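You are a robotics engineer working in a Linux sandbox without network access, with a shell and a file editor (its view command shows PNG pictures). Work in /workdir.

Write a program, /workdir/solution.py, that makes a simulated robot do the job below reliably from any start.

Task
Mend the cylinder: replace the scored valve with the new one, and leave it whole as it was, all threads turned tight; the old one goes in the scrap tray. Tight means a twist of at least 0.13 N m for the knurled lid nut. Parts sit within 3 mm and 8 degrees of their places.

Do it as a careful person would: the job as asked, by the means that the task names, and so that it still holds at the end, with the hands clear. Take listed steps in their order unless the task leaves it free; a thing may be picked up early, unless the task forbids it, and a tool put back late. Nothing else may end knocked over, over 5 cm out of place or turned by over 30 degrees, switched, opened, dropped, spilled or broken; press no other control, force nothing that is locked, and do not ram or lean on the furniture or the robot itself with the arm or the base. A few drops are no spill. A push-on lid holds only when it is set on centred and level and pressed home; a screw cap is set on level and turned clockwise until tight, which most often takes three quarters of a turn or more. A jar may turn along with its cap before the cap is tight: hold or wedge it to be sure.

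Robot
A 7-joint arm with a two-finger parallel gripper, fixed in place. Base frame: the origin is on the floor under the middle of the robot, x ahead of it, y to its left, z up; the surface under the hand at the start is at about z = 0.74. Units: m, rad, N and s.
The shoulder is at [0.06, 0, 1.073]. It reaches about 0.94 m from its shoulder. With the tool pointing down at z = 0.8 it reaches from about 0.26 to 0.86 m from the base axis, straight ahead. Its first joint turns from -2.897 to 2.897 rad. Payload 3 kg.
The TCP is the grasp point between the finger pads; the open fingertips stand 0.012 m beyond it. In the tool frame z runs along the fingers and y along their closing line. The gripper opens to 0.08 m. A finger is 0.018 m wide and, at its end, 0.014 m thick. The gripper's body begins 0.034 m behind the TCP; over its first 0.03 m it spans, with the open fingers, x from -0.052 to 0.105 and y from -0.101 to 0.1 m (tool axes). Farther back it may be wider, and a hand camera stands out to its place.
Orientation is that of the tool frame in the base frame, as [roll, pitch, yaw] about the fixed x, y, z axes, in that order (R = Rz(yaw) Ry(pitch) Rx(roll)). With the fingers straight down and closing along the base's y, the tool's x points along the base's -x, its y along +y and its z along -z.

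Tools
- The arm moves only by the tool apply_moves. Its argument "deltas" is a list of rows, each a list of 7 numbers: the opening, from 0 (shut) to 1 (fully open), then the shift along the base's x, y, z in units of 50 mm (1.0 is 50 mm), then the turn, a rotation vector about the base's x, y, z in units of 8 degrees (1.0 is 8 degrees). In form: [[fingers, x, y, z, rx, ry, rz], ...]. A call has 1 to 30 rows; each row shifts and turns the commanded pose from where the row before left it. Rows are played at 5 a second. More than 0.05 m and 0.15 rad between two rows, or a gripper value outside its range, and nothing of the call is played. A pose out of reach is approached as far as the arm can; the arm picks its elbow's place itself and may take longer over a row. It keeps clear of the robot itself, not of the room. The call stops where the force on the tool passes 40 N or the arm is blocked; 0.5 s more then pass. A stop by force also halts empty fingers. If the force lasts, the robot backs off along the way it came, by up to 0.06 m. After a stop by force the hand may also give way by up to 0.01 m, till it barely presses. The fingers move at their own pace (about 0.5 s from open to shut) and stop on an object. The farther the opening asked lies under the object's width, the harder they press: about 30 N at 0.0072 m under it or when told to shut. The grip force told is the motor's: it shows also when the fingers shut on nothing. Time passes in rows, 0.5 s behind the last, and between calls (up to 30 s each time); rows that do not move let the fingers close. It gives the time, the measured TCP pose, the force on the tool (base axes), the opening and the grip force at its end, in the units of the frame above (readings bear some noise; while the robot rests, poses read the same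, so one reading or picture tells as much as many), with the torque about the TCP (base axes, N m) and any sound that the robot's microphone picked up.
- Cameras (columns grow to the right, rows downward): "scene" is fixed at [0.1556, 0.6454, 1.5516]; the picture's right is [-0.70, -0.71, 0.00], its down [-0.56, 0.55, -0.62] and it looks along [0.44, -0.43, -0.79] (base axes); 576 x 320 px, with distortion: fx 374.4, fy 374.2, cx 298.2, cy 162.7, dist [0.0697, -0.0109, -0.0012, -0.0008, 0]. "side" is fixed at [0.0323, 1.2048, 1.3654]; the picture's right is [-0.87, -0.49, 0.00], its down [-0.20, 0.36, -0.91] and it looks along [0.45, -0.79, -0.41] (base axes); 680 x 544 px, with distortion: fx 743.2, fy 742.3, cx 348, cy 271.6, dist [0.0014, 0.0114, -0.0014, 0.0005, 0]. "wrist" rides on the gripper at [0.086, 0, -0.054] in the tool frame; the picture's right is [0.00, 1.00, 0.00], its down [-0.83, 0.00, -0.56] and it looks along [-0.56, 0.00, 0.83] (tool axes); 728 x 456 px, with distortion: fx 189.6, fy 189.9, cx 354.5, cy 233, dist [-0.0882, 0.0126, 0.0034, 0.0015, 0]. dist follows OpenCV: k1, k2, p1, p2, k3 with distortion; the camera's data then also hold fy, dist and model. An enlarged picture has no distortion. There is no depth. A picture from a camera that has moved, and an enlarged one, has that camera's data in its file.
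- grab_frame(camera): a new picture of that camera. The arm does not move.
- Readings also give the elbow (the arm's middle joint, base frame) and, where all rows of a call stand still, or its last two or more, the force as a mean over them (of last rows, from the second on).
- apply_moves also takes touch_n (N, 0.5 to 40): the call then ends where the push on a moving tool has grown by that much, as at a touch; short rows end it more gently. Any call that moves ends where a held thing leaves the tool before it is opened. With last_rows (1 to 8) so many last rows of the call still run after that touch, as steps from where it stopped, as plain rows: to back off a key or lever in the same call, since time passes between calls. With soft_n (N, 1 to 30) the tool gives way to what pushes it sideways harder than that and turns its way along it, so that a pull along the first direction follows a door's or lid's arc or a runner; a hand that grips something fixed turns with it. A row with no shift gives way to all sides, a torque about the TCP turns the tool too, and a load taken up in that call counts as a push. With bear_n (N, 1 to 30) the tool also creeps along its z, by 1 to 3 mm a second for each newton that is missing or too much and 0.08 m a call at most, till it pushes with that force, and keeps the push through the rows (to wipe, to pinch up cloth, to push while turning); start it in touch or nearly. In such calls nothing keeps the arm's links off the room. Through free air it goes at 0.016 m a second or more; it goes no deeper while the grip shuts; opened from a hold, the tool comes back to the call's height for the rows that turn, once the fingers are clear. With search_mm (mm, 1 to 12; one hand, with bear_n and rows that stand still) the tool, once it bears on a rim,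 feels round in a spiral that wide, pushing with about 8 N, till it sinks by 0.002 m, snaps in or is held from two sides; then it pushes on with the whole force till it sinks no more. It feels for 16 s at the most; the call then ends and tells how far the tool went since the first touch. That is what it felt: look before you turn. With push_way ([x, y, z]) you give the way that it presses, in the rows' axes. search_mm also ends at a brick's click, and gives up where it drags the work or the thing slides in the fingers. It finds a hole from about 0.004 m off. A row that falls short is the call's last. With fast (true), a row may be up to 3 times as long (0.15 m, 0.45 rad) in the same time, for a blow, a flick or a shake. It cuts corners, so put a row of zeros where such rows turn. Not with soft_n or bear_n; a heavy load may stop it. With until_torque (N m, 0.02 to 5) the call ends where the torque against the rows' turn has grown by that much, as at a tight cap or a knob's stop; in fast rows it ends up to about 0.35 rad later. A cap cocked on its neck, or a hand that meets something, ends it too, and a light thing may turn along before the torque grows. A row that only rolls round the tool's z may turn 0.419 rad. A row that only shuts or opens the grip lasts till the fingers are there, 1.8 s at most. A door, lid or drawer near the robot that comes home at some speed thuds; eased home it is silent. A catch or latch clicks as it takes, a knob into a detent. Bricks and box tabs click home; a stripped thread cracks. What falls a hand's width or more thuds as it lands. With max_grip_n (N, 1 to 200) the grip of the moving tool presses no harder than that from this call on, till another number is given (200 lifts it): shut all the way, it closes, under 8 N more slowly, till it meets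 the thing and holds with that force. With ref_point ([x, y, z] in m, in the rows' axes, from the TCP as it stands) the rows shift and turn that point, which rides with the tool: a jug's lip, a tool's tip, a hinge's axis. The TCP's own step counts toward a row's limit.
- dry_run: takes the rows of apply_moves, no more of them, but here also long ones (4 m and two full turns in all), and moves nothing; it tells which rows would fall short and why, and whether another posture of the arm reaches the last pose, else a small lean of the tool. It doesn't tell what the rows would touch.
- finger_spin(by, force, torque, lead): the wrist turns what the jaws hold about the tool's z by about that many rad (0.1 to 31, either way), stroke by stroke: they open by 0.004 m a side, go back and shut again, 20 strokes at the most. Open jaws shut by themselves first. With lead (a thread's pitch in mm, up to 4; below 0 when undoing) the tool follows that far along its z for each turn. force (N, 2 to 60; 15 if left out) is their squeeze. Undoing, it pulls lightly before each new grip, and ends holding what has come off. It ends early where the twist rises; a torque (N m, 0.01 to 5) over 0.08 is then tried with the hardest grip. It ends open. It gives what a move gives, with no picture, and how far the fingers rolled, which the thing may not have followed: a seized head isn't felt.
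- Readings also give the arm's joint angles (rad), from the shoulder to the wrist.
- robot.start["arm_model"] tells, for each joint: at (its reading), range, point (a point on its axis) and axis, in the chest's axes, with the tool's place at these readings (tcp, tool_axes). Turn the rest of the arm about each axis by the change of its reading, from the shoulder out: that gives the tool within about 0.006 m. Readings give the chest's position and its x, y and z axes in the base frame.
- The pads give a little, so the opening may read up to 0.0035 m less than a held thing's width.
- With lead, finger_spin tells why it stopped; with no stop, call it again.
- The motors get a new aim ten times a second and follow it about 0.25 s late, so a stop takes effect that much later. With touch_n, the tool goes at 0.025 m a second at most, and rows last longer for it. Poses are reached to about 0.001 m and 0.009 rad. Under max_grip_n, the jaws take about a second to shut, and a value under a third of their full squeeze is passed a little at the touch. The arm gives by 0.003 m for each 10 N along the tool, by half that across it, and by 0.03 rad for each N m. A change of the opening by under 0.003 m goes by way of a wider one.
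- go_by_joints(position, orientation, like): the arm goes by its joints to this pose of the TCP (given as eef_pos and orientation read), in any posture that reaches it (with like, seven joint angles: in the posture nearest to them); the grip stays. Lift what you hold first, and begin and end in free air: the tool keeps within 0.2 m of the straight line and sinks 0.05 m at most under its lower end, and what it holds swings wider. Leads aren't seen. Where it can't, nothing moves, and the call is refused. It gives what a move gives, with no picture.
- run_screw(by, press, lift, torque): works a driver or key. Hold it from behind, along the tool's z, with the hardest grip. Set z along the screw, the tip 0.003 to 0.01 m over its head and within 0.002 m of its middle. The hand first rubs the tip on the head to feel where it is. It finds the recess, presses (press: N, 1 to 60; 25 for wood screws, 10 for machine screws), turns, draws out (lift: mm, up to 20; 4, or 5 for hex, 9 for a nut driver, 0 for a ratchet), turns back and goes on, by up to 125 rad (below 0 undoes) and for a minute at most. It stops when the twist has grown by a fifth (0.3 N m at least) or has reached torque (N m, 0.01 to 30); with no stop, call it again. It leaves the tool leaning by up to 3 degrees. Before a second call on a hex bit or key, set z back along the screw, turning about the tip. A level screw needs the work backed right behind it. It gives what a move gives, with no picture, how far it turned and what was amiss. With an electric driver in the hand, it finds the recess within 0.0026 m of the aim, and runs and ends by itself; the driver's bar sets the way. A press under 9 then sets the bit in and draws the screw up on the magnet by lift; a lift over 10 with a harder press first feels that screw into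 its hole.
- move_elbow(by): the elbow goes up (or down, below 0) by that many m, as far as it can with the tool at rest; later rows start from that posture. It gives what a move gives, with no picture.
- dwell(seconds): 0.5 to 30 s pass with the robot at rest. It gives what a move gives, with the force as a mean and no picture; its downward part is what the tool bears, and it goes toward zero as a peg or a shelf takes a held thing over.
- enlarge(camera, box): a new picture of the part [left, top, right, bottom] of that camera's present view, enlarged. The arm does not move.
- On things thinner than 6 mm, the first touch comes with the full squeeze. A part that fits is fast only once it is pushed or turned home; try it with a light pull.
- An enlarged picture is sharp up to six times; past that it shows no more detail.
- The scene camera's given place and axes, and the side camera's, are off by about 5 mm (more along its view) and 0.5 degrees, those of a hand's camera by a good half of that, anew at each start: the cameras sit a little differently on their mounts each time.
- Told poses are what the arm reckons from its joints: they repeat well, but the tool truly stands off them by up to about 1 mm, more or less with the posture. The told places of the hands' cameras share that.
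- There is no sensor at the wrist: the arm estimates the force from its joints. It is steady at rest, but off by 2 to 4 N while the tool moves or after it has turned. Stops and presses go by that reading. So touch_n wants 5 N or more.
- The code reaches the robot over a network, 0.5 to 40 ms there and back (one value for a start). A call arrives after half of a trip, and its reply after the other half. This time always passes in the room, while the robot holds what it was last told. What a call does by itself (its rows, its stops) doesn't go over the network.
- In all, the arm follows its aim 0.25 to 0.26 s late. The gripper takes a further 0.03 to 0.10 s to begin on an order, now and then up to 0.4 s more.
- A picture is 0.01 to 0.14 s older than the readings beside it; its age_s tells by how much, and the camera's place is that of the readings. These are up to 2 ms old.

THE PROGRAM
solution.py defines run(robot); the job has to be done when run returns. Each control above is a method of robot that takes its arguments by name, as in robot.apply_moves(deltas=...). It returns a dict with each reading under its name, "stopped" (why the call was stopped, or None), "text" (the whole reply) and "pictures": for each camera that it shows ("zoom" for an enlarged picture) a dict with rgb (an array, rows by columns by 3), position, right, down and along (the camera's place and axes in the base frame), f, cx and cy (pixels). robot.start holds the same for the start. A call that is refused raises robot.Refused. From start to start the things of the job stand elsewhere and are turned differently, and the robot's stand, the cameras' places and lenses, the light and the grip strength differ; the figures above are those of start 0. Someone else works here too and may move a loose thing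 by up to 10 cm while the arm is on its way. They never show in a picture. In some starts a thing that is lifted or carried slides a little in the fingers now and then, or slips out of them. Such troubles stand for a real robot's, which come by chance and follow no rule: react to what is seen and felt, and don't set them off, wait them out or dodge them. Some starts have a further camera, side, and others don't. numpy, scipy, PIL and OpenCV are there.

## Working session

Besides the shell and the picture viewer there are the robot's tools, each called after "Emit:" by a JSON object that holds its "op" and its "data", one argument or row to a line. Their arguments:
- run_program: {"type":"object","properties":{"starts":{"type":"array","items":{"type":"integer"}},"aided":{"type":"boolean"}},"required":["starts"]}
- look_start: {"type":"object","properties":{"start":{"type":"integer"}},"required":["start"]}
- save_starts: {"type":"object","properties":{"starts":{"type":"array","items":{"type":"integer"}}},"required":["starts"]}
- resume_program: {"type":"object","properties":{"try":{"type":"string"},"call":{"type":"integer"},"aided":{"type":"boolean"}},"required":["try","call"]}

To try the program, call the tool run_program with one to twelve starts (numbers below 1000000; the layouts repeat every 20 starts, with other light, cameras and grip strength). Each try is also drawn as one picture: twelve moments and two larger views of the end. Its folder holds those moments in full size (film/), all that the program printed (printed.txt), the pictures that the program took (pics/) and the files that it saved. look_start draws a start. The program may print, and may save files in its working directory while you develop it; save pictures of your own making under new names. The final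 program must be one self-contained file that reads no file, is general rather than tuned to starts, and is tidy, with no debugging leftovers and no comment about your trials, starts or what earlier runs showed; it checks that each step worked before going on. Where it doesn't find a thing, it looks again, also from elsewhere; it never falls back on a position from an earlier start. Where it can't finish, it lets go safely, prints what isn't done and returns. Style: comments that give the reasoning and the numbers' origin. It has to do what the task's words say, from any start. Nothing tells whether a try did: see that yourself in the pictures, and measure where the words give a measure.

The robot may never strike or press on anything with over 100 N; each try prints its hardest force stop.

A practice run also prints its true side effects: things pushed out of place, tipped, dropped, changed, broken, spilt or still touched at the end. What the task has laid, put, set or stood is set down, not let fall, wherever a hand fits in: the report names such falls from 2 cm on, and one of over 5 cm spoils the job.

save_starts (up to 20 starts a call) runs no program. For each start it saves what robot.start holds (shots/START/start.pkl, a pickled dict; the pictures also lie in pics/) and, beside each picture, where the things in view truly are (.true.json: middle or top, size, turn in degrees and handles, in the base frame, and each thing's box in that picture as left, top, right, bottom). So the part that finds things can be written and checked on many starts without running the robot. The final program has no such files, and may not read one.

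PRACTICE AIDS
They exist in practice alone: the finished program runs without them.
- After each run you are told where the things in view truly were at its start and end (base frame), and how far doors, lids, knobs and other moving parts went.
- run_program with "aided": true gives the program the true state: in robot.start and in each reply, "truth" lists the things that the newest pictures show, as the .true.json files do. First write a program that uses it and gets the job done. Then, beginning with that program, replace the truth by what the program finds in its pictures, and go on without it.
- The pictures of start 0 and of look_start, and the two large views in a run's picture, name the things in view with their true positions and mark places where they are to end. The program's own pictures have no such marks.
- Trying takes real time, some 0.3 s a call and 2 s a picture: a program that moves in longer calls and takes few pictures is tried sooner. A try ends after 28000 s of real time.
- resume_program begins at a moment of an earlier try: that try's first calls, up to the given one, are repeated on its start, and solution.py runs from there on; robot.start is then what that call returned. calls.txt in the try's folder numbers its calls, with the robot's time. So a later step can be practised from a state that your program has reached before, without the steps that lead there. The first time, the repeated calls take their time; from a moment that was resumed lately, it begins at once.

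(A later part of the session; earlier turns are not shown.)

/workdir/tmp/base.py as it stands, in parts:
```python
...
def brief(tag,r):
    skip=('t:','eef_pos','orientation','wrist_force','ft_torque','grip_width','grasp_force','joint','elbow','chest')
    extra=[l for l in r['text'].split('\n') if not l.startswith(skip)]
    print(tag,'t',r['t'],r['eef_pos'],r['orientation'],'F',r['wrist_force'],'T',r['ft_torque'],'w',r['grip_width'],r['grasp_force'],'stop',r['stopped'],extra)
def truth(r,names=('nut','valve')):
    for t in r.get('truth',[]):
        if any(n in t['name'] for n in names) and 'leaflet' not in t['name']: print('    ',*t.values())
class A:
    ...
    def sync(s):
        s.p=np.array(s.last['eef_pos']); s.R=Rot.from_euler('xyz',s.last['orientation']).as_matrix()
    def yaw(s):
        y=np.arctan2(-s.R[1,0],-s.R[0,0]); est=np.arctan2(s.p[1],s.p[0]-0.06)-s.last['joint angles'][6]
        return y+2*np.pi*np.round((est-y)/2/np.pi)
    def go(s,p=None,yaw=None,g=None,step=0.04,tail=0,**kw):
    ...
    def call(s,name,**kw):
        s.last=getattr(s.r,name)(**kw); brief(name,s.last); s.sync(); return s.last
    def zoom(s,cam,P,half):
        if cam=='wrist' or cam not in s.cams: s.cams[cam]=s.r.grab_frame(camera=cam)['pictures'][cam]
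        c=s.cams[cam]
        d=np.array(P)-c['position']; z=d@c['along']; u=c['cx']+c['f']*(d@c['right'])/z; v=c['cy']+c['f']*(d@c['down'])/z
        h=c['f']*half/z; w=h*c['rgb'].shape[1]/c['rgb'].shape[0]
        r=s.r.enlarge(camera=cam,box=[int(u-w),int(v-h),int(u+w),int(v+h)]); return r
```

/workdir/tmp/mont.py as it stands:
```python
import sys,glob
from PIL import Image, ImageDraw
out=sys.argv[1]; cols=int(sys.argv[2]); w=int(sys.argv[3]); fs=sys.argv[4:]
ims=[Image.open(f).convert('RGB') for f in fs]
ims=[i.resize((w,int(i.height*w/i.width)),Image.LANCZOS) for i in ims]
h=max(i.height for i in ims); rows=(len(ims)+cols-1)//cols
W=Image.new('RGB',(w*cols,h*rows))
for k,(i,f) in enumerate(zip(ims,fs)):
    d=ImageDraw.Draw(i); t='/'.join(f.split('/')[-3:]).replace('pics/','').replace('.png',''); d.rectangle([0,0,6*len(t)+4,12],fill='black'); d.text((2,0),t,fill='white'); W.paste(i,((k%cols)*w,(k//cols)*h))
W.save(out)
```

```bash
cd /workdir; grep -v "new valve" runs/006_start0/printed.txt; python3 tmp/mont.py tmp/m.png 3 640 runs/006_start0/pics/*zoom.png
```

```text
go [0.5898 0.3734 0.8723] t 116.5 [0.5902, 0.3731, 0.8728] [3.14, 0.001, 1.23] F [0.0, -0.1, 1.4] T [-0.23, 0.05, 0.12] w 0.0178 29.8 stop None []
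go [0.55 0.62 0.88] t 124.4 [0.549, 0.6217, 0.8795] [-3.14, -0.002, -3.131] F [0.5, -0.7, -1.3] T [0.14, -0.05, -0.07] w 0.0178 29.9 stop None []
go [0.55 0.62 0.77] t 125.5 [0.5501, 0.6202, 0.7719] [3.138, 0.004, 3.131] F [-0.7, -0.1, -1.2] T [0.16, 0.09, -0.07] w 0.0178 30.4 stop None []
go [0.55  0.62  0.755] t 127.8 [0.5501, 0.62, 0.7593] [-3.14, -0.001, 3.138] F [-0.1, 0.7, 2.0] T [-0.27, 0.12, 0.13] w 0.0178 29.7 stop stopped in row 9: the force on the tool changed by as much as was asked; the commanded pose now lies on the row's line, as far along as the tool got ["stopped in row 9: the force on the tool changed by as much as was asked; the commanded pose now lies on the row's line, as far along as the tool got"]
still t 128.7 [0.5501, 0.62, 0.7592] [-3.14, -0.002, -3.14] F [0.6, 0.5, 0.9] T [-0.23, 0.14, 0.13] w 0.0398 0.0 stop None ['mean force: [0.45, 0.5, 1.12]']
go [0.55 0.62 0.88] t 129.9 [0.5492, 0.6202, 0.8792] [-3.14, -0.002, -3.14] F [0.2, 1.1, 0.6] T [-0.39, -0.16, 0.09] w 0.0398 0.1 stop None []
go [0.62  0.316 0.88 ] t 132.8 [0.62, 0.3171, 0.8808] [3.14, 0.0, 3.138] F [-1.1, 0.3, 1.2] T [-0.03, -0.35, 0.05] w 0.0398 0.0 stop None []
go [0.62  0.316 0.843] t 134.8 [0.6206, 0.315, 0.8429] [3.14, 0.0, -3.136] F [-0.1, 0.1, 0.2] T [-0.12, -0.08, 0.11] w 0.0398 0.0 stop None []
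finger_spin t 197.1 [0.6198, 0.3161, 0.8453] [3.133, 0.0, 1.235] F [0.6, 0.5, 3.3] T [-0.27, -0.14, 0.12] w 0.0291 0.1 stop None ['mean force: [0.62, 0.53, 3.53]', 'fingers rolled: -16.93', 'strokes: 6']
finger_spin t 238.2 [0.6191, 0.3162, 0.8525] [3.14, -0.004, 1.23] F [1.0, -0.2, 4.0] T [-0.39, 0.08, 0.04] w 0.0181 14.7 stop it has come off its thread and is still held ['fingers rolled: -9.425', 'strokes: 4', 'stopped: it has come off its thread and is still held']
go [0.6191 0.3162 0.8725] t 240.1 [0.6195, 0.3162, 0.873] [3.14, -0.004, 1.23] F [0.3, -0.2, -1.4] T [0.0, -0.1, 0.03] w 0.0178 29.8 stop None []
     green valve chest [0.605, 0.345, 0.811] [0.09, 0.054, 0.018] -90.0 0 [0.802, 0.82]
     valve chest lid [0.604, 0.345, 0.824] [0.076, 0.054, 0.008] -90.0 0 [0.82, 0.828]
     knurled lid nut [0.619, 0.316, 0.864] [0.019, 0.019, 0.013] -23.0 1 [0.858, 0.871]
     knurled lid nut [0.55, 0.62, 0.75] [0.019, 0.019, 0.013] 86.0 0 [0.744, 0.757]
go [0.55 0.68 0.88] t 247.6 [0.5585, 0.6355, 0.8783] [-3.141, 0.005, -2.62] F [-1.0, 1.7, -4.2] T [0.02, -0.17, 0.08] w 0.0178 29.6 stop None ['out of reach, approached as far as the arm can: row 1 (row 1: the arm is stretched; short by 0.013 m and 0.122 rad)']
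go [0.55 0.68 0.77] t 248.5 [0.5562, 0.6383, 0.8672] [-3.141, 0.005, -2.679] F [0.4, 1.4, -2.3] T [-0.06, -0.08, 0.05] w 0.0178 30.1 stop None ['out of reach, approached as far as the arm can: row 1 (row 1: the arm is stretched; short by 0.012 m and 0.052 rad)']
go [0.55  0.68  0.755] t 252.9 [0.5508, 0.6437, 0.8412] [3.134, 0.011, -2.784] F [1.0, -0.7, -0.3] T [0.17, 0.11, 0.1] w 0.0178 29.9 stop None ['out of reach, approached as far as the arm can: row 7 (row 7: the arm is stretched; short by 0.003 m and 0.017 rad)']
still t 254.1 [0.5508, 0.6437, 0.8411] [3.136, 0.01, -2.784] F [1.1, -0.2, 0.2] T [0.08, 0.08, 0.1] w 0.0318 0.1 stop None ['mean force: [1.12, -0.41, 0.18]']
go [0.55 0.68 0.88] t 254.8 [0.5508, 0.6436, 0.8422] [3.134, 0.011, -2.792] F [-0.9, 0.9, 0.0] T [-0.01, -0.09, -0.02] w 0.0318 0.0 stop None ['out of reach, approached as far as the arm can: row 1 (row 1: the arm is stretched; short by 0.017 m and 0.105 rad)']
go [0.605 0.345 0.88 ] t 257.6 [0.6049, 0.3447, 0.8801] [-3.142, 0.0, -1.571] F [0.7, -0.8, 0.4] T [0.0, -0.06, 0.07] w 0.0797 0.0 stop None []
go [0.605  0.345  0.8335] t 259.2 [0.6049, 0.345, 0.8339] [-3.142, 0.002, -1.569] F [0.7, -0.9, 1.3] T [0.09, -0.09, 0.28] w 0.0797 0.1 stop None []
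still t 260.6 [0.6048, 0.345, 0.8334] [-3.142, 0.002, -1.569] F [0.5, -1.3, 0.5] T [0.18, -0.1, 0.2] w 0.0538 29.2 stop None ['mean force: [0.47, -1.41, 1.43]']
go [0.605 0.345 0.87 ] t 263.7 [0.6049, 0.3452, 0.87] [-3.142, 0.002, -1.569] F [0.2, 0.4, -2.4] T [0.05, 0.08, -0.12] w 0.0538 30.2 stop None []
     green valve chest [0.605, 0.345, 0.811] [0.09, 0.054, 0.018] -90.0 0 [0.802, 0.82]
     valve chest lid [0.605, 0.345, 0.861] [0.076, 0.054, 0.008] -90.0 0 [0.857, 0.865]
     knurled lid nut [0.551, 0.644, 0.75] [0.019, 0.019, 0.013] 107.0 0 [0.744, 0.757]
     knurled lid nut [0.55, 0.62, 0.75] [0.019, 0.019, 0.013] 86.0 0 [0.744, 0.757]
     scored valve [0.604, 0.345, 0.809] [0.024, 0.022, 0.015] -90.0 0 [0.802, 0.817]
go [0.47 0.4  0.88] t 265.0 [0.4701, 0.4001, 0.8803] [-3.14, -0.005, -1.571] F [-0.5, 1.3, -2.5] T [-0.15, 0.07, -0.15] w 0.0538 30.0 stop None []
go [0.47  0.4   0.765] t 266.1 [0.4707, 0.4001, 0.765] [3.138, 0.005, -1.578] F [0.0, 1.5, -1.0] T [-0.26, 0.03, -0.2] w 0.0538 29.9 stop None []
go [0.47 0.4  0.75] t 268.4 [0.4696, 0.4007, 0.7537] [-3.14, -0.002, -1.569] F [-0.4, -0.4, -2.4] T [0.12, -0.09, 0.11] w 0.0538 29.7 stop stopped in row 8: the force on the tool changed by as much as was asked; the commanded pose now lies on the row's line, as far along as the tool got ["stopped in row 8: the force on the tool changed by as much as was asked; the commanded pose now lies on the row's line, as far along as the tool got"]
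still t 269.3 [0.4696, 0.4007, 0.7538] [-3.138, -0.002, -1.569] F [-0.3, -0.1, 0.0] T [0.06, -0.04, 0.11] w 0.0798 0.1 stop None ['mean force: [-0.19, -0.16, -0.55]']
go [0.47 0.4  0.8 ] t 270.2 [0.4701, 0.3993, 0.7991] [-3.14, -0.002, -1.571] F [1.0, -1.4, 0.3] T [0.38, 0.17, -0.07] w 0.0798 0.0 stop None []
go [0.47 0.4  0.88] t 271.3 [0.4694, 0.3997, 0.8806] [3.136, 0.004, -1.569] F [-0.4, 0.7, -0.8] T [0.12, 0.01, -0.08] w 0.0798 0.1 stop None []
go [0.605 0.345 0.88 ] t 272.6 [0.6063, 0.3456, 0.8802] [3.14, -0.004, -1.568] F [-0.9, -0.6, 1.0] T [0.28, -0.09, 0.02] w 0.0798 0.1 stop None []
go [0.605 0.345 0.818] t 274.7 [0.6042, 0.3443, 0.8171] [-3.138, 0.0, -1.574] F [-0.6, -0.3, -0.1] T [0.06, -0.11, 0.11] w 0.0798 0.0 stop None []
still t 276.1 [0.6042, 0.3442, 0.8172] [-3.138, 0.0, -1.576] F [0.6, 0.1, -1.0] T [0.05, -0.05, 0.07] w 0.0539 29.8 stop None ['mean force: [-0.67, -0.17, -0.46]']
go [0.605 0.345 0.87 ] t 280.6 [0.6043, 0.3447, 0.8698] [-3.136, 0.0, -1.569] F [-0.5, -0.4, 0.6] T [0.1, 0.15, -0.09] w 0.0 20.6 stop stopped in row 18: the held thing left the tool; the commanded pose is now the measured one ['stopped in row 18: the held thing left the tool; the commanded pose is now the measured one']
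     green valve chest [0.605, 0.345, 0.811] [0.09, 0.054, 0.018] -90.0 0 [0.802, 0.82]
     valve chest lid [0.47, 0.401, 0.744] [0.076, 0.054, 0.008] -90.0 0 [0.74, 0.748]
     knurled lid nut [0.551, 0.644, 0.75] [0.019, 0.019, 0.013] 107.0 0 [0.744, 0.757]
     knurled lid nut [0.55, 0.62, 0.75] [0.019, 0.019, 0.013] 86.0 0 [0.744, 0.757]
     scored valve [0.604, 0.345, 0.809] [0.024, 0.022, 0.015] -90.0 0 [0.802, 0.817]
go [0.47 0.28 0.88] t 282.0 [0.4699, 0.2792, 0.8799] [-3.133, 0.003, -1.571] F [-0.5, 1.0, 2.0] T [0.07, 0.01, -0.01] w 0.0 20.3 stop None []
go [0.47  0.28  0.765] t 283.1 [0.4701, 0.2808, 0.7662] [3.133, 0.0, -1.569] F [0.7, 1.1, 0.8] T [0.06, 0.23, -0.02] w 0.0 20.5 stop None []
go [0.47 0.28 0.75] t 285.4 [0.4703, 0.2801, 0.7523] [3.138, -0.007, -1.571] F [-0.8, -0.4, 2.5] T [0.07, -0.19, 0.02] w 0.0 20.6 stop stopped in row 9: the force on the tool changed by as much as was asked; the commanded pose now lies on the row's line, as far along as the tool got ["stopped in row 9: the force on the tool changed by as much as was asked; the commanded pose now lies on the row's line, as far along as the tool got"]
still t 286.6 [0.4704, 0.28, 0.7524] [3.14, -0.007, -1.571] F [-1.1, -0.2, 0.0] T [-0.01, -0.22, -0.09] w 0.0799 0.1 stop None ['mean force: [-0.86, -0.28, 0.89]']
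go [0.47 0.28 0.8 ] t 287.4 [0.4695, 0.2799, 0.7997] [-3.14, 0.009, -1.571] F [-0.7, -1.0, 1.9] T [-0.06, -0.02, 0.21] w 0.0799 0.0 stop None []
go [0.47 0.28 0.88] t 288.6 [0.4701, 0.2802, 0.8802] [-3.14, -0.003, -1.571] F [0.0, -0.5, 0.7] T [0.01, 0.01, -0.09] w 0.0799 0.0 stop None []
go [0.605 0.345 0.88 ] t 290.0 [0.6057, 0.3448, 0.8805] [3.14, -0.002, -1.571] F [-0.2, -0.3, 1.7] T [-0.28, 0.03, 0.11] w 0.0799 0.0 stop None []
     green valve chest [0.605, 0.345, 0.811] [0.09, 0.054, 0.018] -90.0 0 [0.802, 0.82]
     valve chest lid [0.47, 0.401, 0.744] [0.076, 0.054, 0.008] -90.0 0 [0.74, 0.748]
     knurled lid nut [0.551, 0.644, 0.75] [0.019, 0.019, 0.013] 107.0 0 [0.744, 0.757]
     knurled lid nut [0.55, 0.62, 0.75] [0.019, 0.019, 0.013] 86.0 0 [0.744, 0.757]
     scored valve [0.604, 0.345, 0.809] [0.024, 0.022, 0.015] -90.0 0 [0.802, 0.817]
```

View /workdir/tmp/m.png

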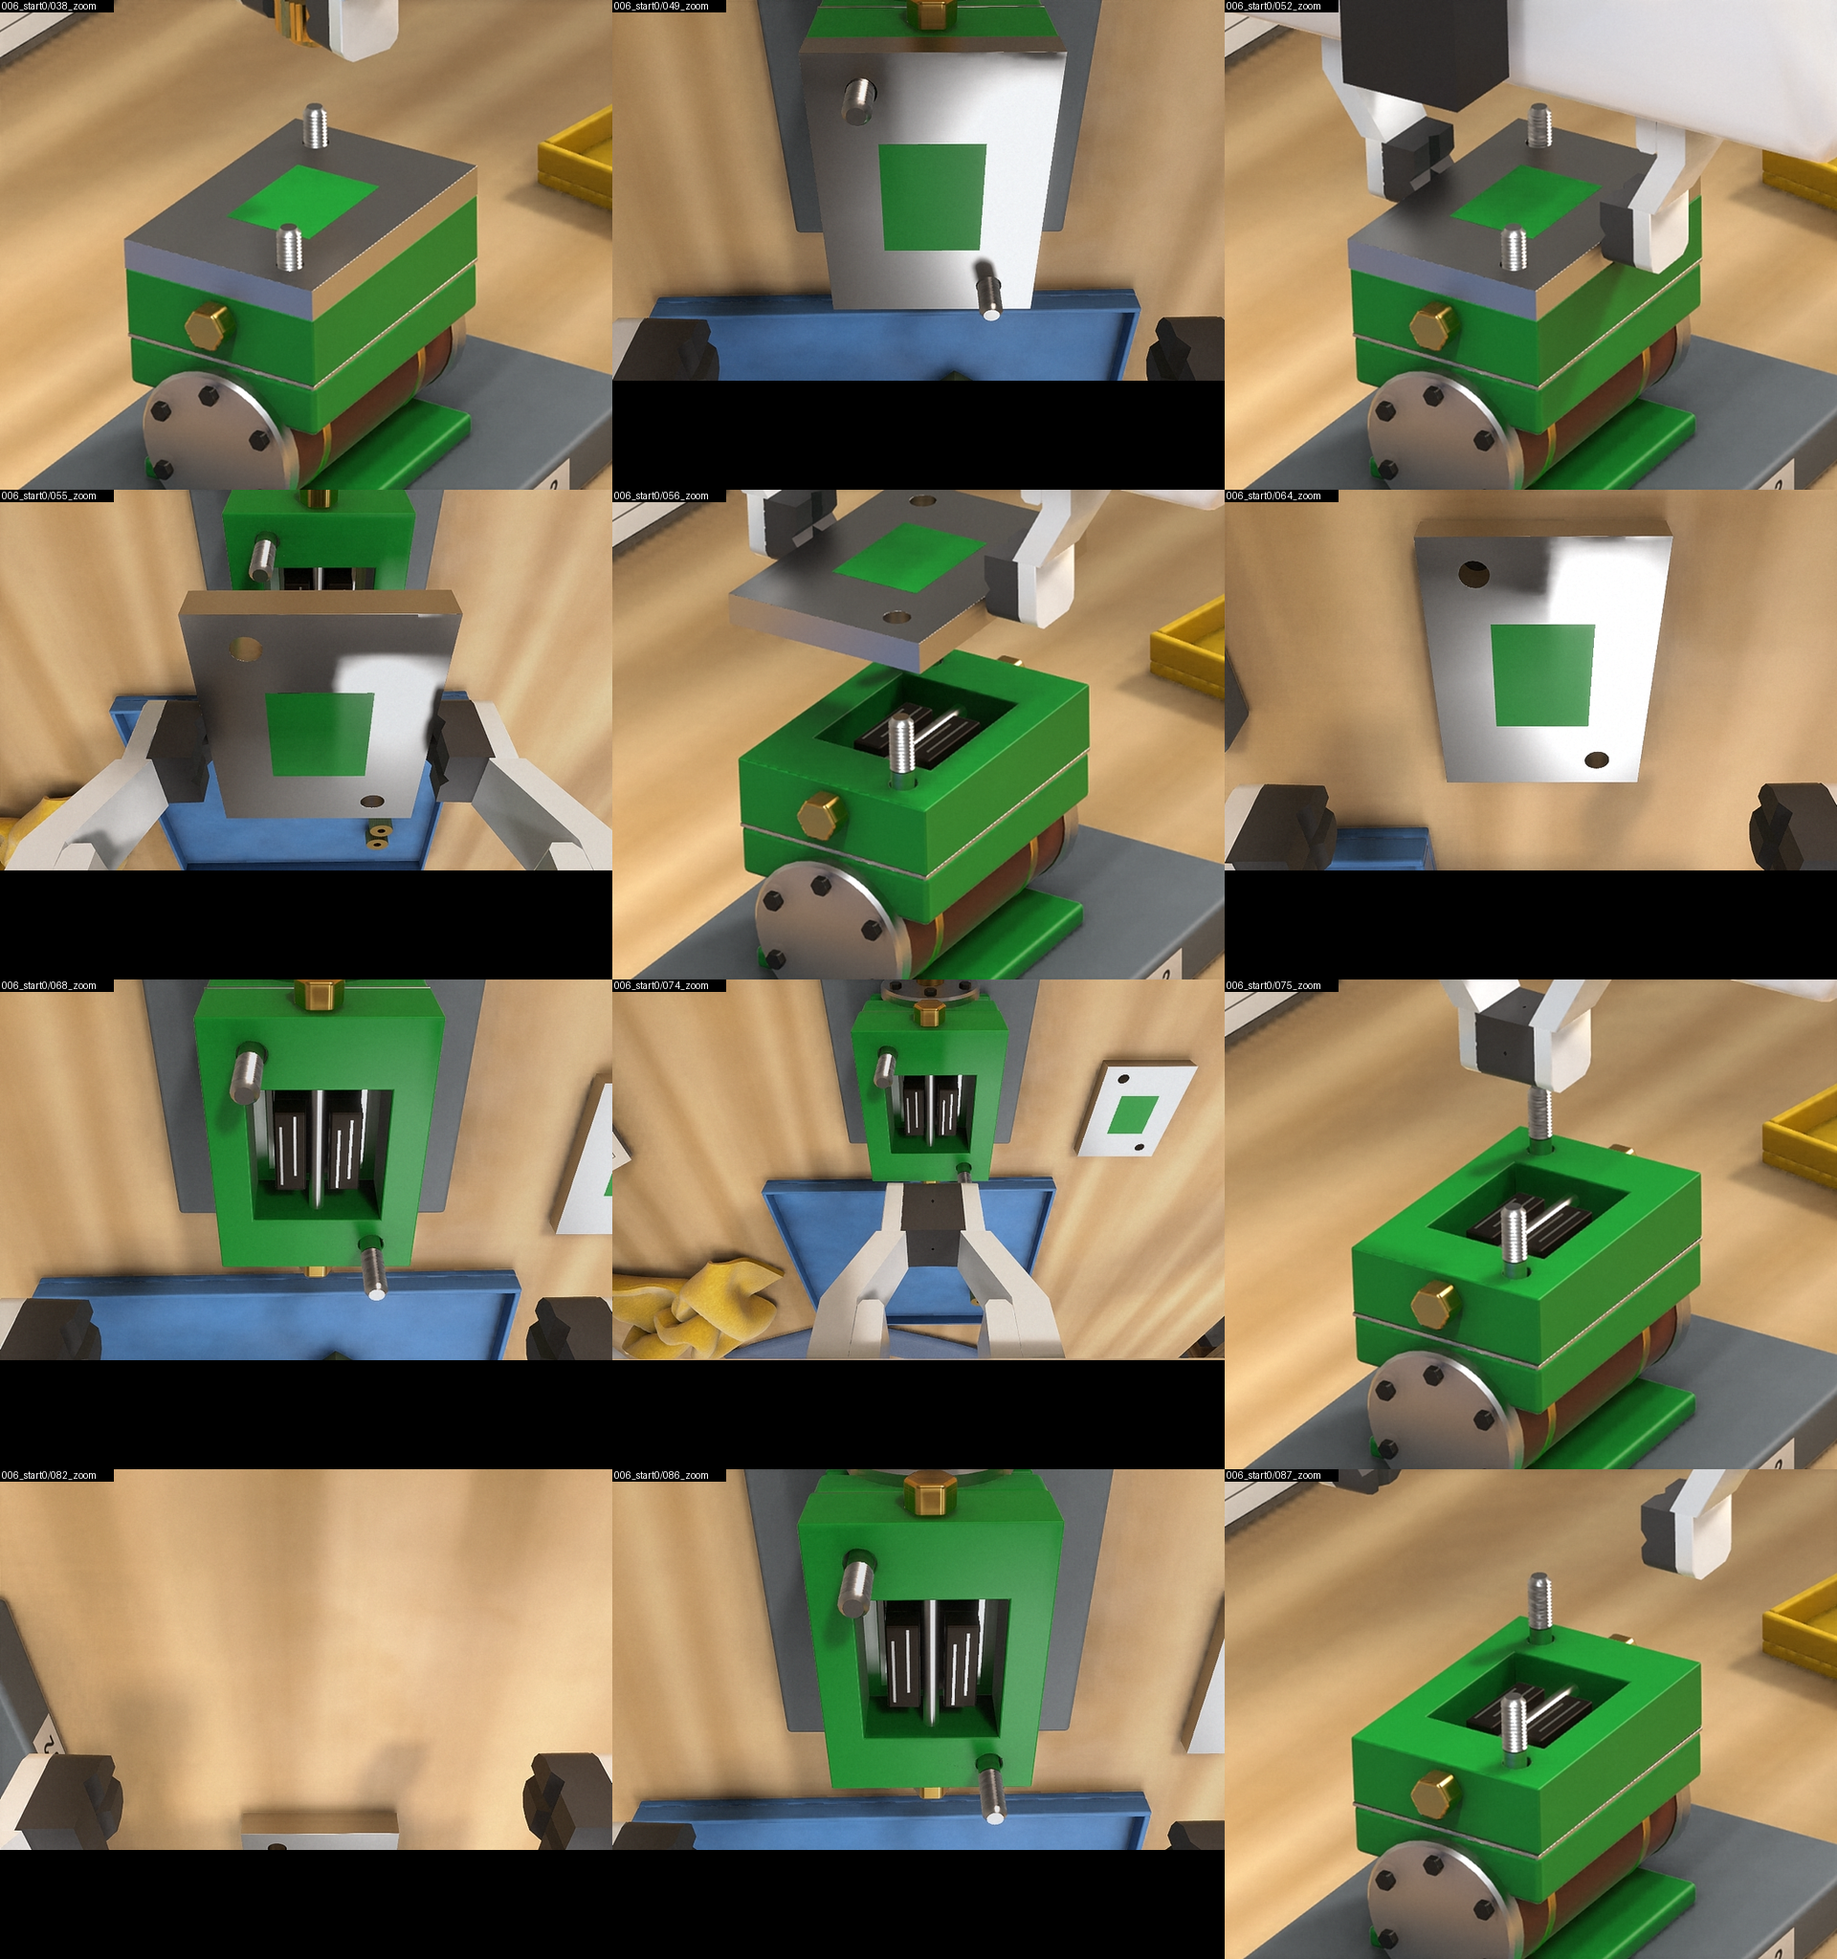

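```bash
cd /workdir; tail -62 runs/006_start0/calls.txt | tr '\n' ';'
```

```text
14 73.1 s finger_spin;15 114.6 s finger_spin;16 116.5 s apply_moves;17 123.1 s apply_moves;18 124.4 s apply_moves;19 125.5 s apply_moves;20 127.8 s apply_moves;21 128.7 s apply_moves;22 129.9 s apply_moves;23 132.8 s apply_moves;24 134.8 s apply_moves;25 197.1 s finger_spin;26 238.2 s finger_spin;27 240.1 s apply_moves;28 240.1 s grab_frame;29 240.1 s enlarge;30 246.9 s apply_moves;31 247.6 s apply_moves;32 248.5 s apply_moves;33 251.0 s apply_moves;34 252.9 s apply_moves;35 254.1 s apply_moves;36 254.8 s apply_moves;37 257.6 s apply_moves;38 257.6 s grab_frame;39 257.7 s enlarge;40 259.2 s apply_moves;41 260.6 s apply_moves;42 260.6 s enlarge;43 263.7 s apply_moves;44 263.7 s grab_frame;45 263.7 s enlarge;46 263.7 s enlarge;47 265.0 s apply_moves;48 266.1 s apply_moves;49 268.4 s apply_moves;50 269.3 s apply_moves;51 270.2 s apply_moves;52 270.2 s grab_frame;53 270.2 s enlarge;54 271.3 s apply_moves;55 272.6 s apply_moves;56 272.6 s grab_frame;57 272.6 s enlarge;58 274.7 s apply_moves;59 276.1 s apply_moves;60 280.6 s apply_moves;61 280.6 s grab_frame;62 280.6 s enlarge;63 280.6 s enlarge;64 282.0 s apply_moves;65 283.1 s apply_moves;66 285.4 s apply_moves;67 286.6 s apply_moves;68 287.4 s apply_moves;69 287.4 s grab_frame;70 287.5 s enlarge;71 288.6 s apply_moves;72 290.0 s apply_moves;73 290.0 s grab_frame;74 290.0 s enlarge;75 290.1 s enlarge;
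```

```bash
cd /workdir; cat tmp/base.py > solution.py; cat >> solution.py <<'EOF'
def run(robot):
    a=A(robot); C=np.array([0.605,0.345,0])
    Z=lambda z: np.array([0,0,z])
    a.g=0
    a.call('dwell',seconds=1)
    for z in (.822,.83,.84,.85,.86):
        a.go(C+Z(z),np.pi/2,step=0.003,touch_n=10,tail=3)
        truth(a.zoom('side',C+Z(.82),0.06),['green'])
    a.go([0.47,0.28,0.86],np.pi/2,tail=3)
    truth(robot.grab_frame(camera='side'))
EOF
```

```text
(no output)
```

Emit:
{"op": "resume_program", "data": {
  "try": "006_start0",
  "call": 59,
  "aided": true
}}

```text
start 0: the program ran to its end; ended at 288 s after 14 calls; force stops 0; side effects: chest box is still touched; picture: runs/007_start0/film.png
truly, at the start (base frame, m): new valve middle [0.591, 0.543, 0.751], turned -131.0 degrees; green valve chest middle [0.605, 0.345, 0.811], turned -90.0 degrees; valve chest lid middle [0.605, 0.345, 0.824], turned -90.0 degrees; knurled lid nut middle [0.62, 0.316, 0.834], turned -90.0 degrees; knurled lid nut middle [0.59, 0.374, 0.834], turned -90.0 degrees; scrap tray top [0.582, 0.105, 0.744], turned -99.0 degrees; scrap tray middle [0.582, 0.105, 0.746], turned -99.0 degrees
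truly, at the end (base frame, m): new valve middle [0.591, 0.543, 0.751], turned -131.0 degrees; green valve chest middle [0.47, 0.281, 0.848], turned -90.0 degrees; valve chest lid middle [0.474, 0.401, 0.744], turned -91.0 degrees; knurled lid nut middle [0.551, 0.644, 0.75], turned 107.0 degrees; knurled lid nut middle [0.55, 0.62, 0.75], turned 86.0 degrees; scored valve middle [0.604, 0.345, 0.809], turned -90.0 degrees; lagged steam cylinder middle [0.605, 0.345, 0.789], turned -90.0 degrees; scrap tray middle [0.582, 0.105, 0.746], turned -99.0 degrees; shallow blue tray middle [0.619, 0.592, 0.746], turned -89.0 degrees; valve chest leaflet middle [0.922, 0.235, 0.873], turned -91.0 degrees
dwell t 277.7 [0.6044, 0.3441, 0.8242] [-3.138, -0.002, -1.578] F [0.5, 0.6, 1.3] T [0.07, 0.08, 0.05] w 0.0538 29.8 stop None ['mean force: [-0.28, -0.01, 1.21]']
go [0.605 0.345 0.822] t 279.0 [0.6051, 0.3447, 0.8241] [-3.14, 0.002, -1.576] F [-0.9, -3.0, 3.6] T [-0.15, -0.17, -0.01] w 0.0538 30.4 stop None ['mean force: [-0.95, -3.22, 3.83]']
     green valve chest [0.605, 0.346, 0.811] [0.09, 0.054, 0.018] -90.0 0 [0.802, 0.82]
go [0.605 0.345 0.83 ] t 280.5 [0.6049, 0.3444, 0.8256] [3.136, 0.007, -1.571] F [-1.7, -3.2, -4.1] T [0.1, -0.03, -0.12] w 0.0538 30.0 stop None ['mean force: [-1.27, -2.87, -4.18]']
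     green valve chest [0.605, 0.345, 0.812] [0.09, 0.054, 0.018] -90.0 1 [0.803, 0.822]
go [0.605 0.345 0.84 ] t 282.6 [0.6048, 0.3444, 0.8405] [3.14, 0.0, -1.572] F [0.8, -2.7, -3.8] T [-0.08, 0.05, -0.14] w 0.0538 29.7 stop None ['mean force: [0.8, -2.88, -3.66]']
     green valve chest [0.605, 0.346, 0.827] [0.09, 0.054, 0.018] -90.0 0 [0.818, 0.837]
go [0.605 0.345 0.85 ] t 284.5 [0.6049, 0.3446, 0.85] [3.141, -0.002, -1.572] F [0.4, -5.8, -5.5] T [0.2, 0.07, -0.14] w 0.0538 30.1 stop None ['mean force: [0.58, -5.87, -5.36]']
     green valve chest [0.605, 0.346, 0.837] [0.09, 0.054, 0.018] -90.0 0 [0.828, 0.846]
go [0.605 0.345 0.86 ] t 286.4 [0.6053, 0.3469, 0.8606] [-3.136, 0.005, -1.563] F [-0.8, 0.6, -4.6] T [-0.24, 0.01, 0.19] w 0.0538 30.0 stop None ['mean force: [-0.5, -0.93, -4.61]']
     green valve chest [0.605, 0.348, 0.847] [0.09, 0.054, 0.018] -89.0 0 [0.838, 0.857]
go [0.47 0.28 0.86] t 288.4 [0.4698, 0.2799, 0.8608] [-3.142, -0.006, -1.573] F [-0.1, 1.1, -4.1] T [-0.28, 0.2, 0.22] w 0.0538 30.2 stop None ['mean force: [-0.8, 0.87, -3.66]']
     new valve [0.591, 0.543, 0.751] [0.024, 0.022, 0.015] -131.0 0 [0.744, 0.759]
     green valve chest [0.47, 0.281, 0.848] [0.09, 0.054, 0.018] -90.0 0 [0.838, 0.857]
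     valve chest lid [0.474, 0.401, 0.744] [0.076, 0.054, 0.008] -91.0 0 [0.74, 0.748]
     knurled lid nut [0.551, 0.644, 0.75] [0.019, 0.019, 0.013] 107.0 0 [0.744, 0.757]
     knurled lid nut [0.55, 0.62, 0.75] [0.019, 0.019, 0.013] 86.0 0 [0.744, 0.757]
     scored valve [0.604, 0.345, 0.809] [0.024, 0.022, 0.015] -90.0 0 [0.802, 0.817]
```

```bash
cd /workdir; grep -v "new valve" runs/007_start0/printed.txt; python3 tmp/mont.py tmp/m.png 3 500 runs/007_start0/pics/*zoom.png $(ls runs/007_start0/pics/*side.png | tail -1)
```

```text
dwell t 277.7 [0.6044, 0.3441, 0.8242] [-3.138, -0.002, -1.578] F [0.5, 0.6, 1.3] T [0.07, 0.08, 0.05] w 0.0538 29.8 stop None ['mean force: [-0.28, -0.01, 1.21]']
go [0.605 0.345 0.822] t 279.0 [0.6051, 0.3447, 0.8241] [-3.14, 0.002, -1.576] F [-0.9, -3.0, 3.6] T [-0.15, -0.17, -0.01] w 0.0538 30.4 stop None ['mean force: [-0.95, -3.22, 3.83]']
     green valve chest [0.605, 0.346, 0.811] [0.09, 0.054, 0.018] -90.0 0 [0.802, 0.82]
go [0.605 0.345 0.83 ] t 280.5 [0.6049, 0.3444, 0.8256] [3.136, 0.007, -1.571] F [-1.7, -3.2, -4.1] T [0.1, -0.03, -0.12] w 0.0538 30.0 stop None ['mean force: [-1.27, -2.87, -4.18]']
     green valve chest [0.605, 0.345, 0.812] [0.09, 0.054, 0.018] -90.0 1 [0.803, 0.822]
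go [0.605 0.345 0.84 ] t 282.6 [0.6048, 0.3444, 0.8405] [3.14, 0.0, -1.572] F [0.8, -2.7, -3.8] T [-0.08, 0.05, -0.14] w 0.0538 29.7 stop None ['mean force: [0.8, -2.88, -3.66]']
     green valve chest [0.605, 0.346, 0.827] [0.09, 0.054, 0.018] -90.0 0 [0.818, 0.837]
go [0.605 0.345 0.85 ] t 284.5 [0.6049, 0.3446, 0.85] [3.141, -0.002, -1.572] F [0.4, -5.8, -5.5] T [0.2, 0.07, -0.14] w 0.0538 30.1 stop None ['mean force: [0.58, -5.87, -5.36]']
     green valve chest [0.605, 0.346, 0.837] [0.09, 0.054, 0.018] -90.0 0 [0.828, 0.846]
go [0.605 0.345 0.86 ] t 286.4 [0.6053, 0.3469, 0.8606] [-3.136, 0.005, -1.563] F [-0.8, 0.6, -4.6] T [-0.24, 0.01, 0.19] w 0.0538 30.0 stop None ['mean force: [-0.5, -0.93, -4.61]']
     green valve chest [0.605, 0.348, 0.847] [0.09, 0.054, 0.018] -89.0 0 [0.838, 0.857]
go [0.47 0.28 0.86] t 288.4 [0.4698, 0.2799, 0.8608] [-3.142, -0.006, -1.573] F [-0.1, 1.1, -4.1] T [-0.28, 0.2, 0.22] w 0.0538 30.2 stop None ['mean force: [-0.8, 0.87, -3.66]']
     green valve chest [0.47, 0.281, 0.848] [0.09, 0.054, 0.018] -90.0 0 [0.838, 0.857]
     valve chest lid [0.474, 0.401, 0.744] [0.076, 0.054, 0.008] -91.0 0 [0.74, 0.748]
     knurled lid nut [0.551, 0.644, 0.75] [0.019, 0.019, 0.013] 107.0 0 [0.744, 0.757]
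     knurled lid nut [0.55, 0.62, 0.75] [0.019, 0.019, 0.013] 86.0 0 [0.744, 0.757]
     scored valve [0.604, 0.345, 0.809] [0.024, 0.022, 0.015] -90.0 0 [0.802, 0.817]
```

```bash
cd /workdir; cat >> tmp/base.py <<'EOF'
    def roll(s,yaw):
        s.sync(); d=yaw-s.yaw(); n=int(abs(d)/0.41)+1; ax=-s.R[:,2]
        s.last=s.r.apply_moves(deltas=[[s.g,0,0,0,0,0,float(d/n/np.radians(8))]]*n); brief('roll',s.last); s.sync()
    def keep(s,tag,r):
        pic=list(r['pictures'].values())[0]; s.n+=1
        pickle.dump(dict(tag=tag,pic=pic,truth=r.get('truth'),read={k:v for k,v in s.last.items() if k not in('pictures','truth')}),open('v%03d_%s.pkl'%(s.n,tag),'wb'))
        return r
    def wz(s,tag,P,half):
        s.sync(); d=s.R.T@(np.array(P)-s.p)-[0.086,0,-0.054]
        z=d@[-0.562,0,0.827]; x=d[1]/z; y=d@[-0.827,0,-0.562]/z; r2=x*x+y*y; k=1-0.0882*r2+0.0126*r2*r2
        u=354.5+189.6*x*k; v=233+189.9*y*k; h=max(38,189.6*half/z); w=h*728/456
        return s.keep(tag,s.r.enlarge(camera='wrist',box=[int(max(0,u-w)),int(max(0,v-h)),int(min(728,u+w)),int(min(456,v+h))]))
Z=lambda z: np.array([0,0,z])
def T(r,name): return [t for t in r['truth'] if t['name']==name]
EOF
cat tmp/base.py > solution.py; cat >> solution.py <<'EOF'
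def run(robot):
    a=A(robot); st=robot.start
    lid=T(st,'valve chest lid')[0]; C=np.array(lid['centre'])*[1,1,0]; b=np.radians(lid['yaw']+90)
    back=np.array([np.cos(b),np.sin(b),0]); left=np.array([-np.sin(b),np.cos(b),0])
    V=np.array(T(st,'new valve')[0]['centre'])
    a.keep('scenecyl',a.zoom('scene',C+Z(.8),0.1))
    a.go(C-0.08*back+Z(1.04),b,step=0.048)
    a.keep('survey',robot.grab_frame(camera='wrist'))
    a.wz('cal',C+Z(.828),0.06)
    for k in (-1,0,1): a.wz('tile',C+0.2*k*left-0.03*back+Z(.74),0.2)
    a.go(C+Z(.885),b,step=0.048)
    a.wz('cal',C+Z(.828),0.05)
    for k in (1,2):
        a.roll(b+k*np.pi/2); a.wz('cal',C+Z(.828),0.05)
    a.go(C+Z(1.0),step=0.048); a.wz('cal',C+Z(.828),0.05)
    az=np.arctan2(V[1],V[0]-0.06); r=min(0.76,np.hypot(V[1],V[0]-0.06))
    a.roll(az)
    a.go([0.06+r*np.cos(az),r*np.sin(az),0.87],az,step=0.048)
    a.wz('valve',V,0.035); a.wz('valvewide',V,0.13)
    S=np.array(T(st,'scrap tray')[0]['top'])
    a.go(S*[1,1,0]+Z(.87),b,step=0.048)
    a.wz('scrap',S,0.1)
EOF
```

```text
(no output)
```

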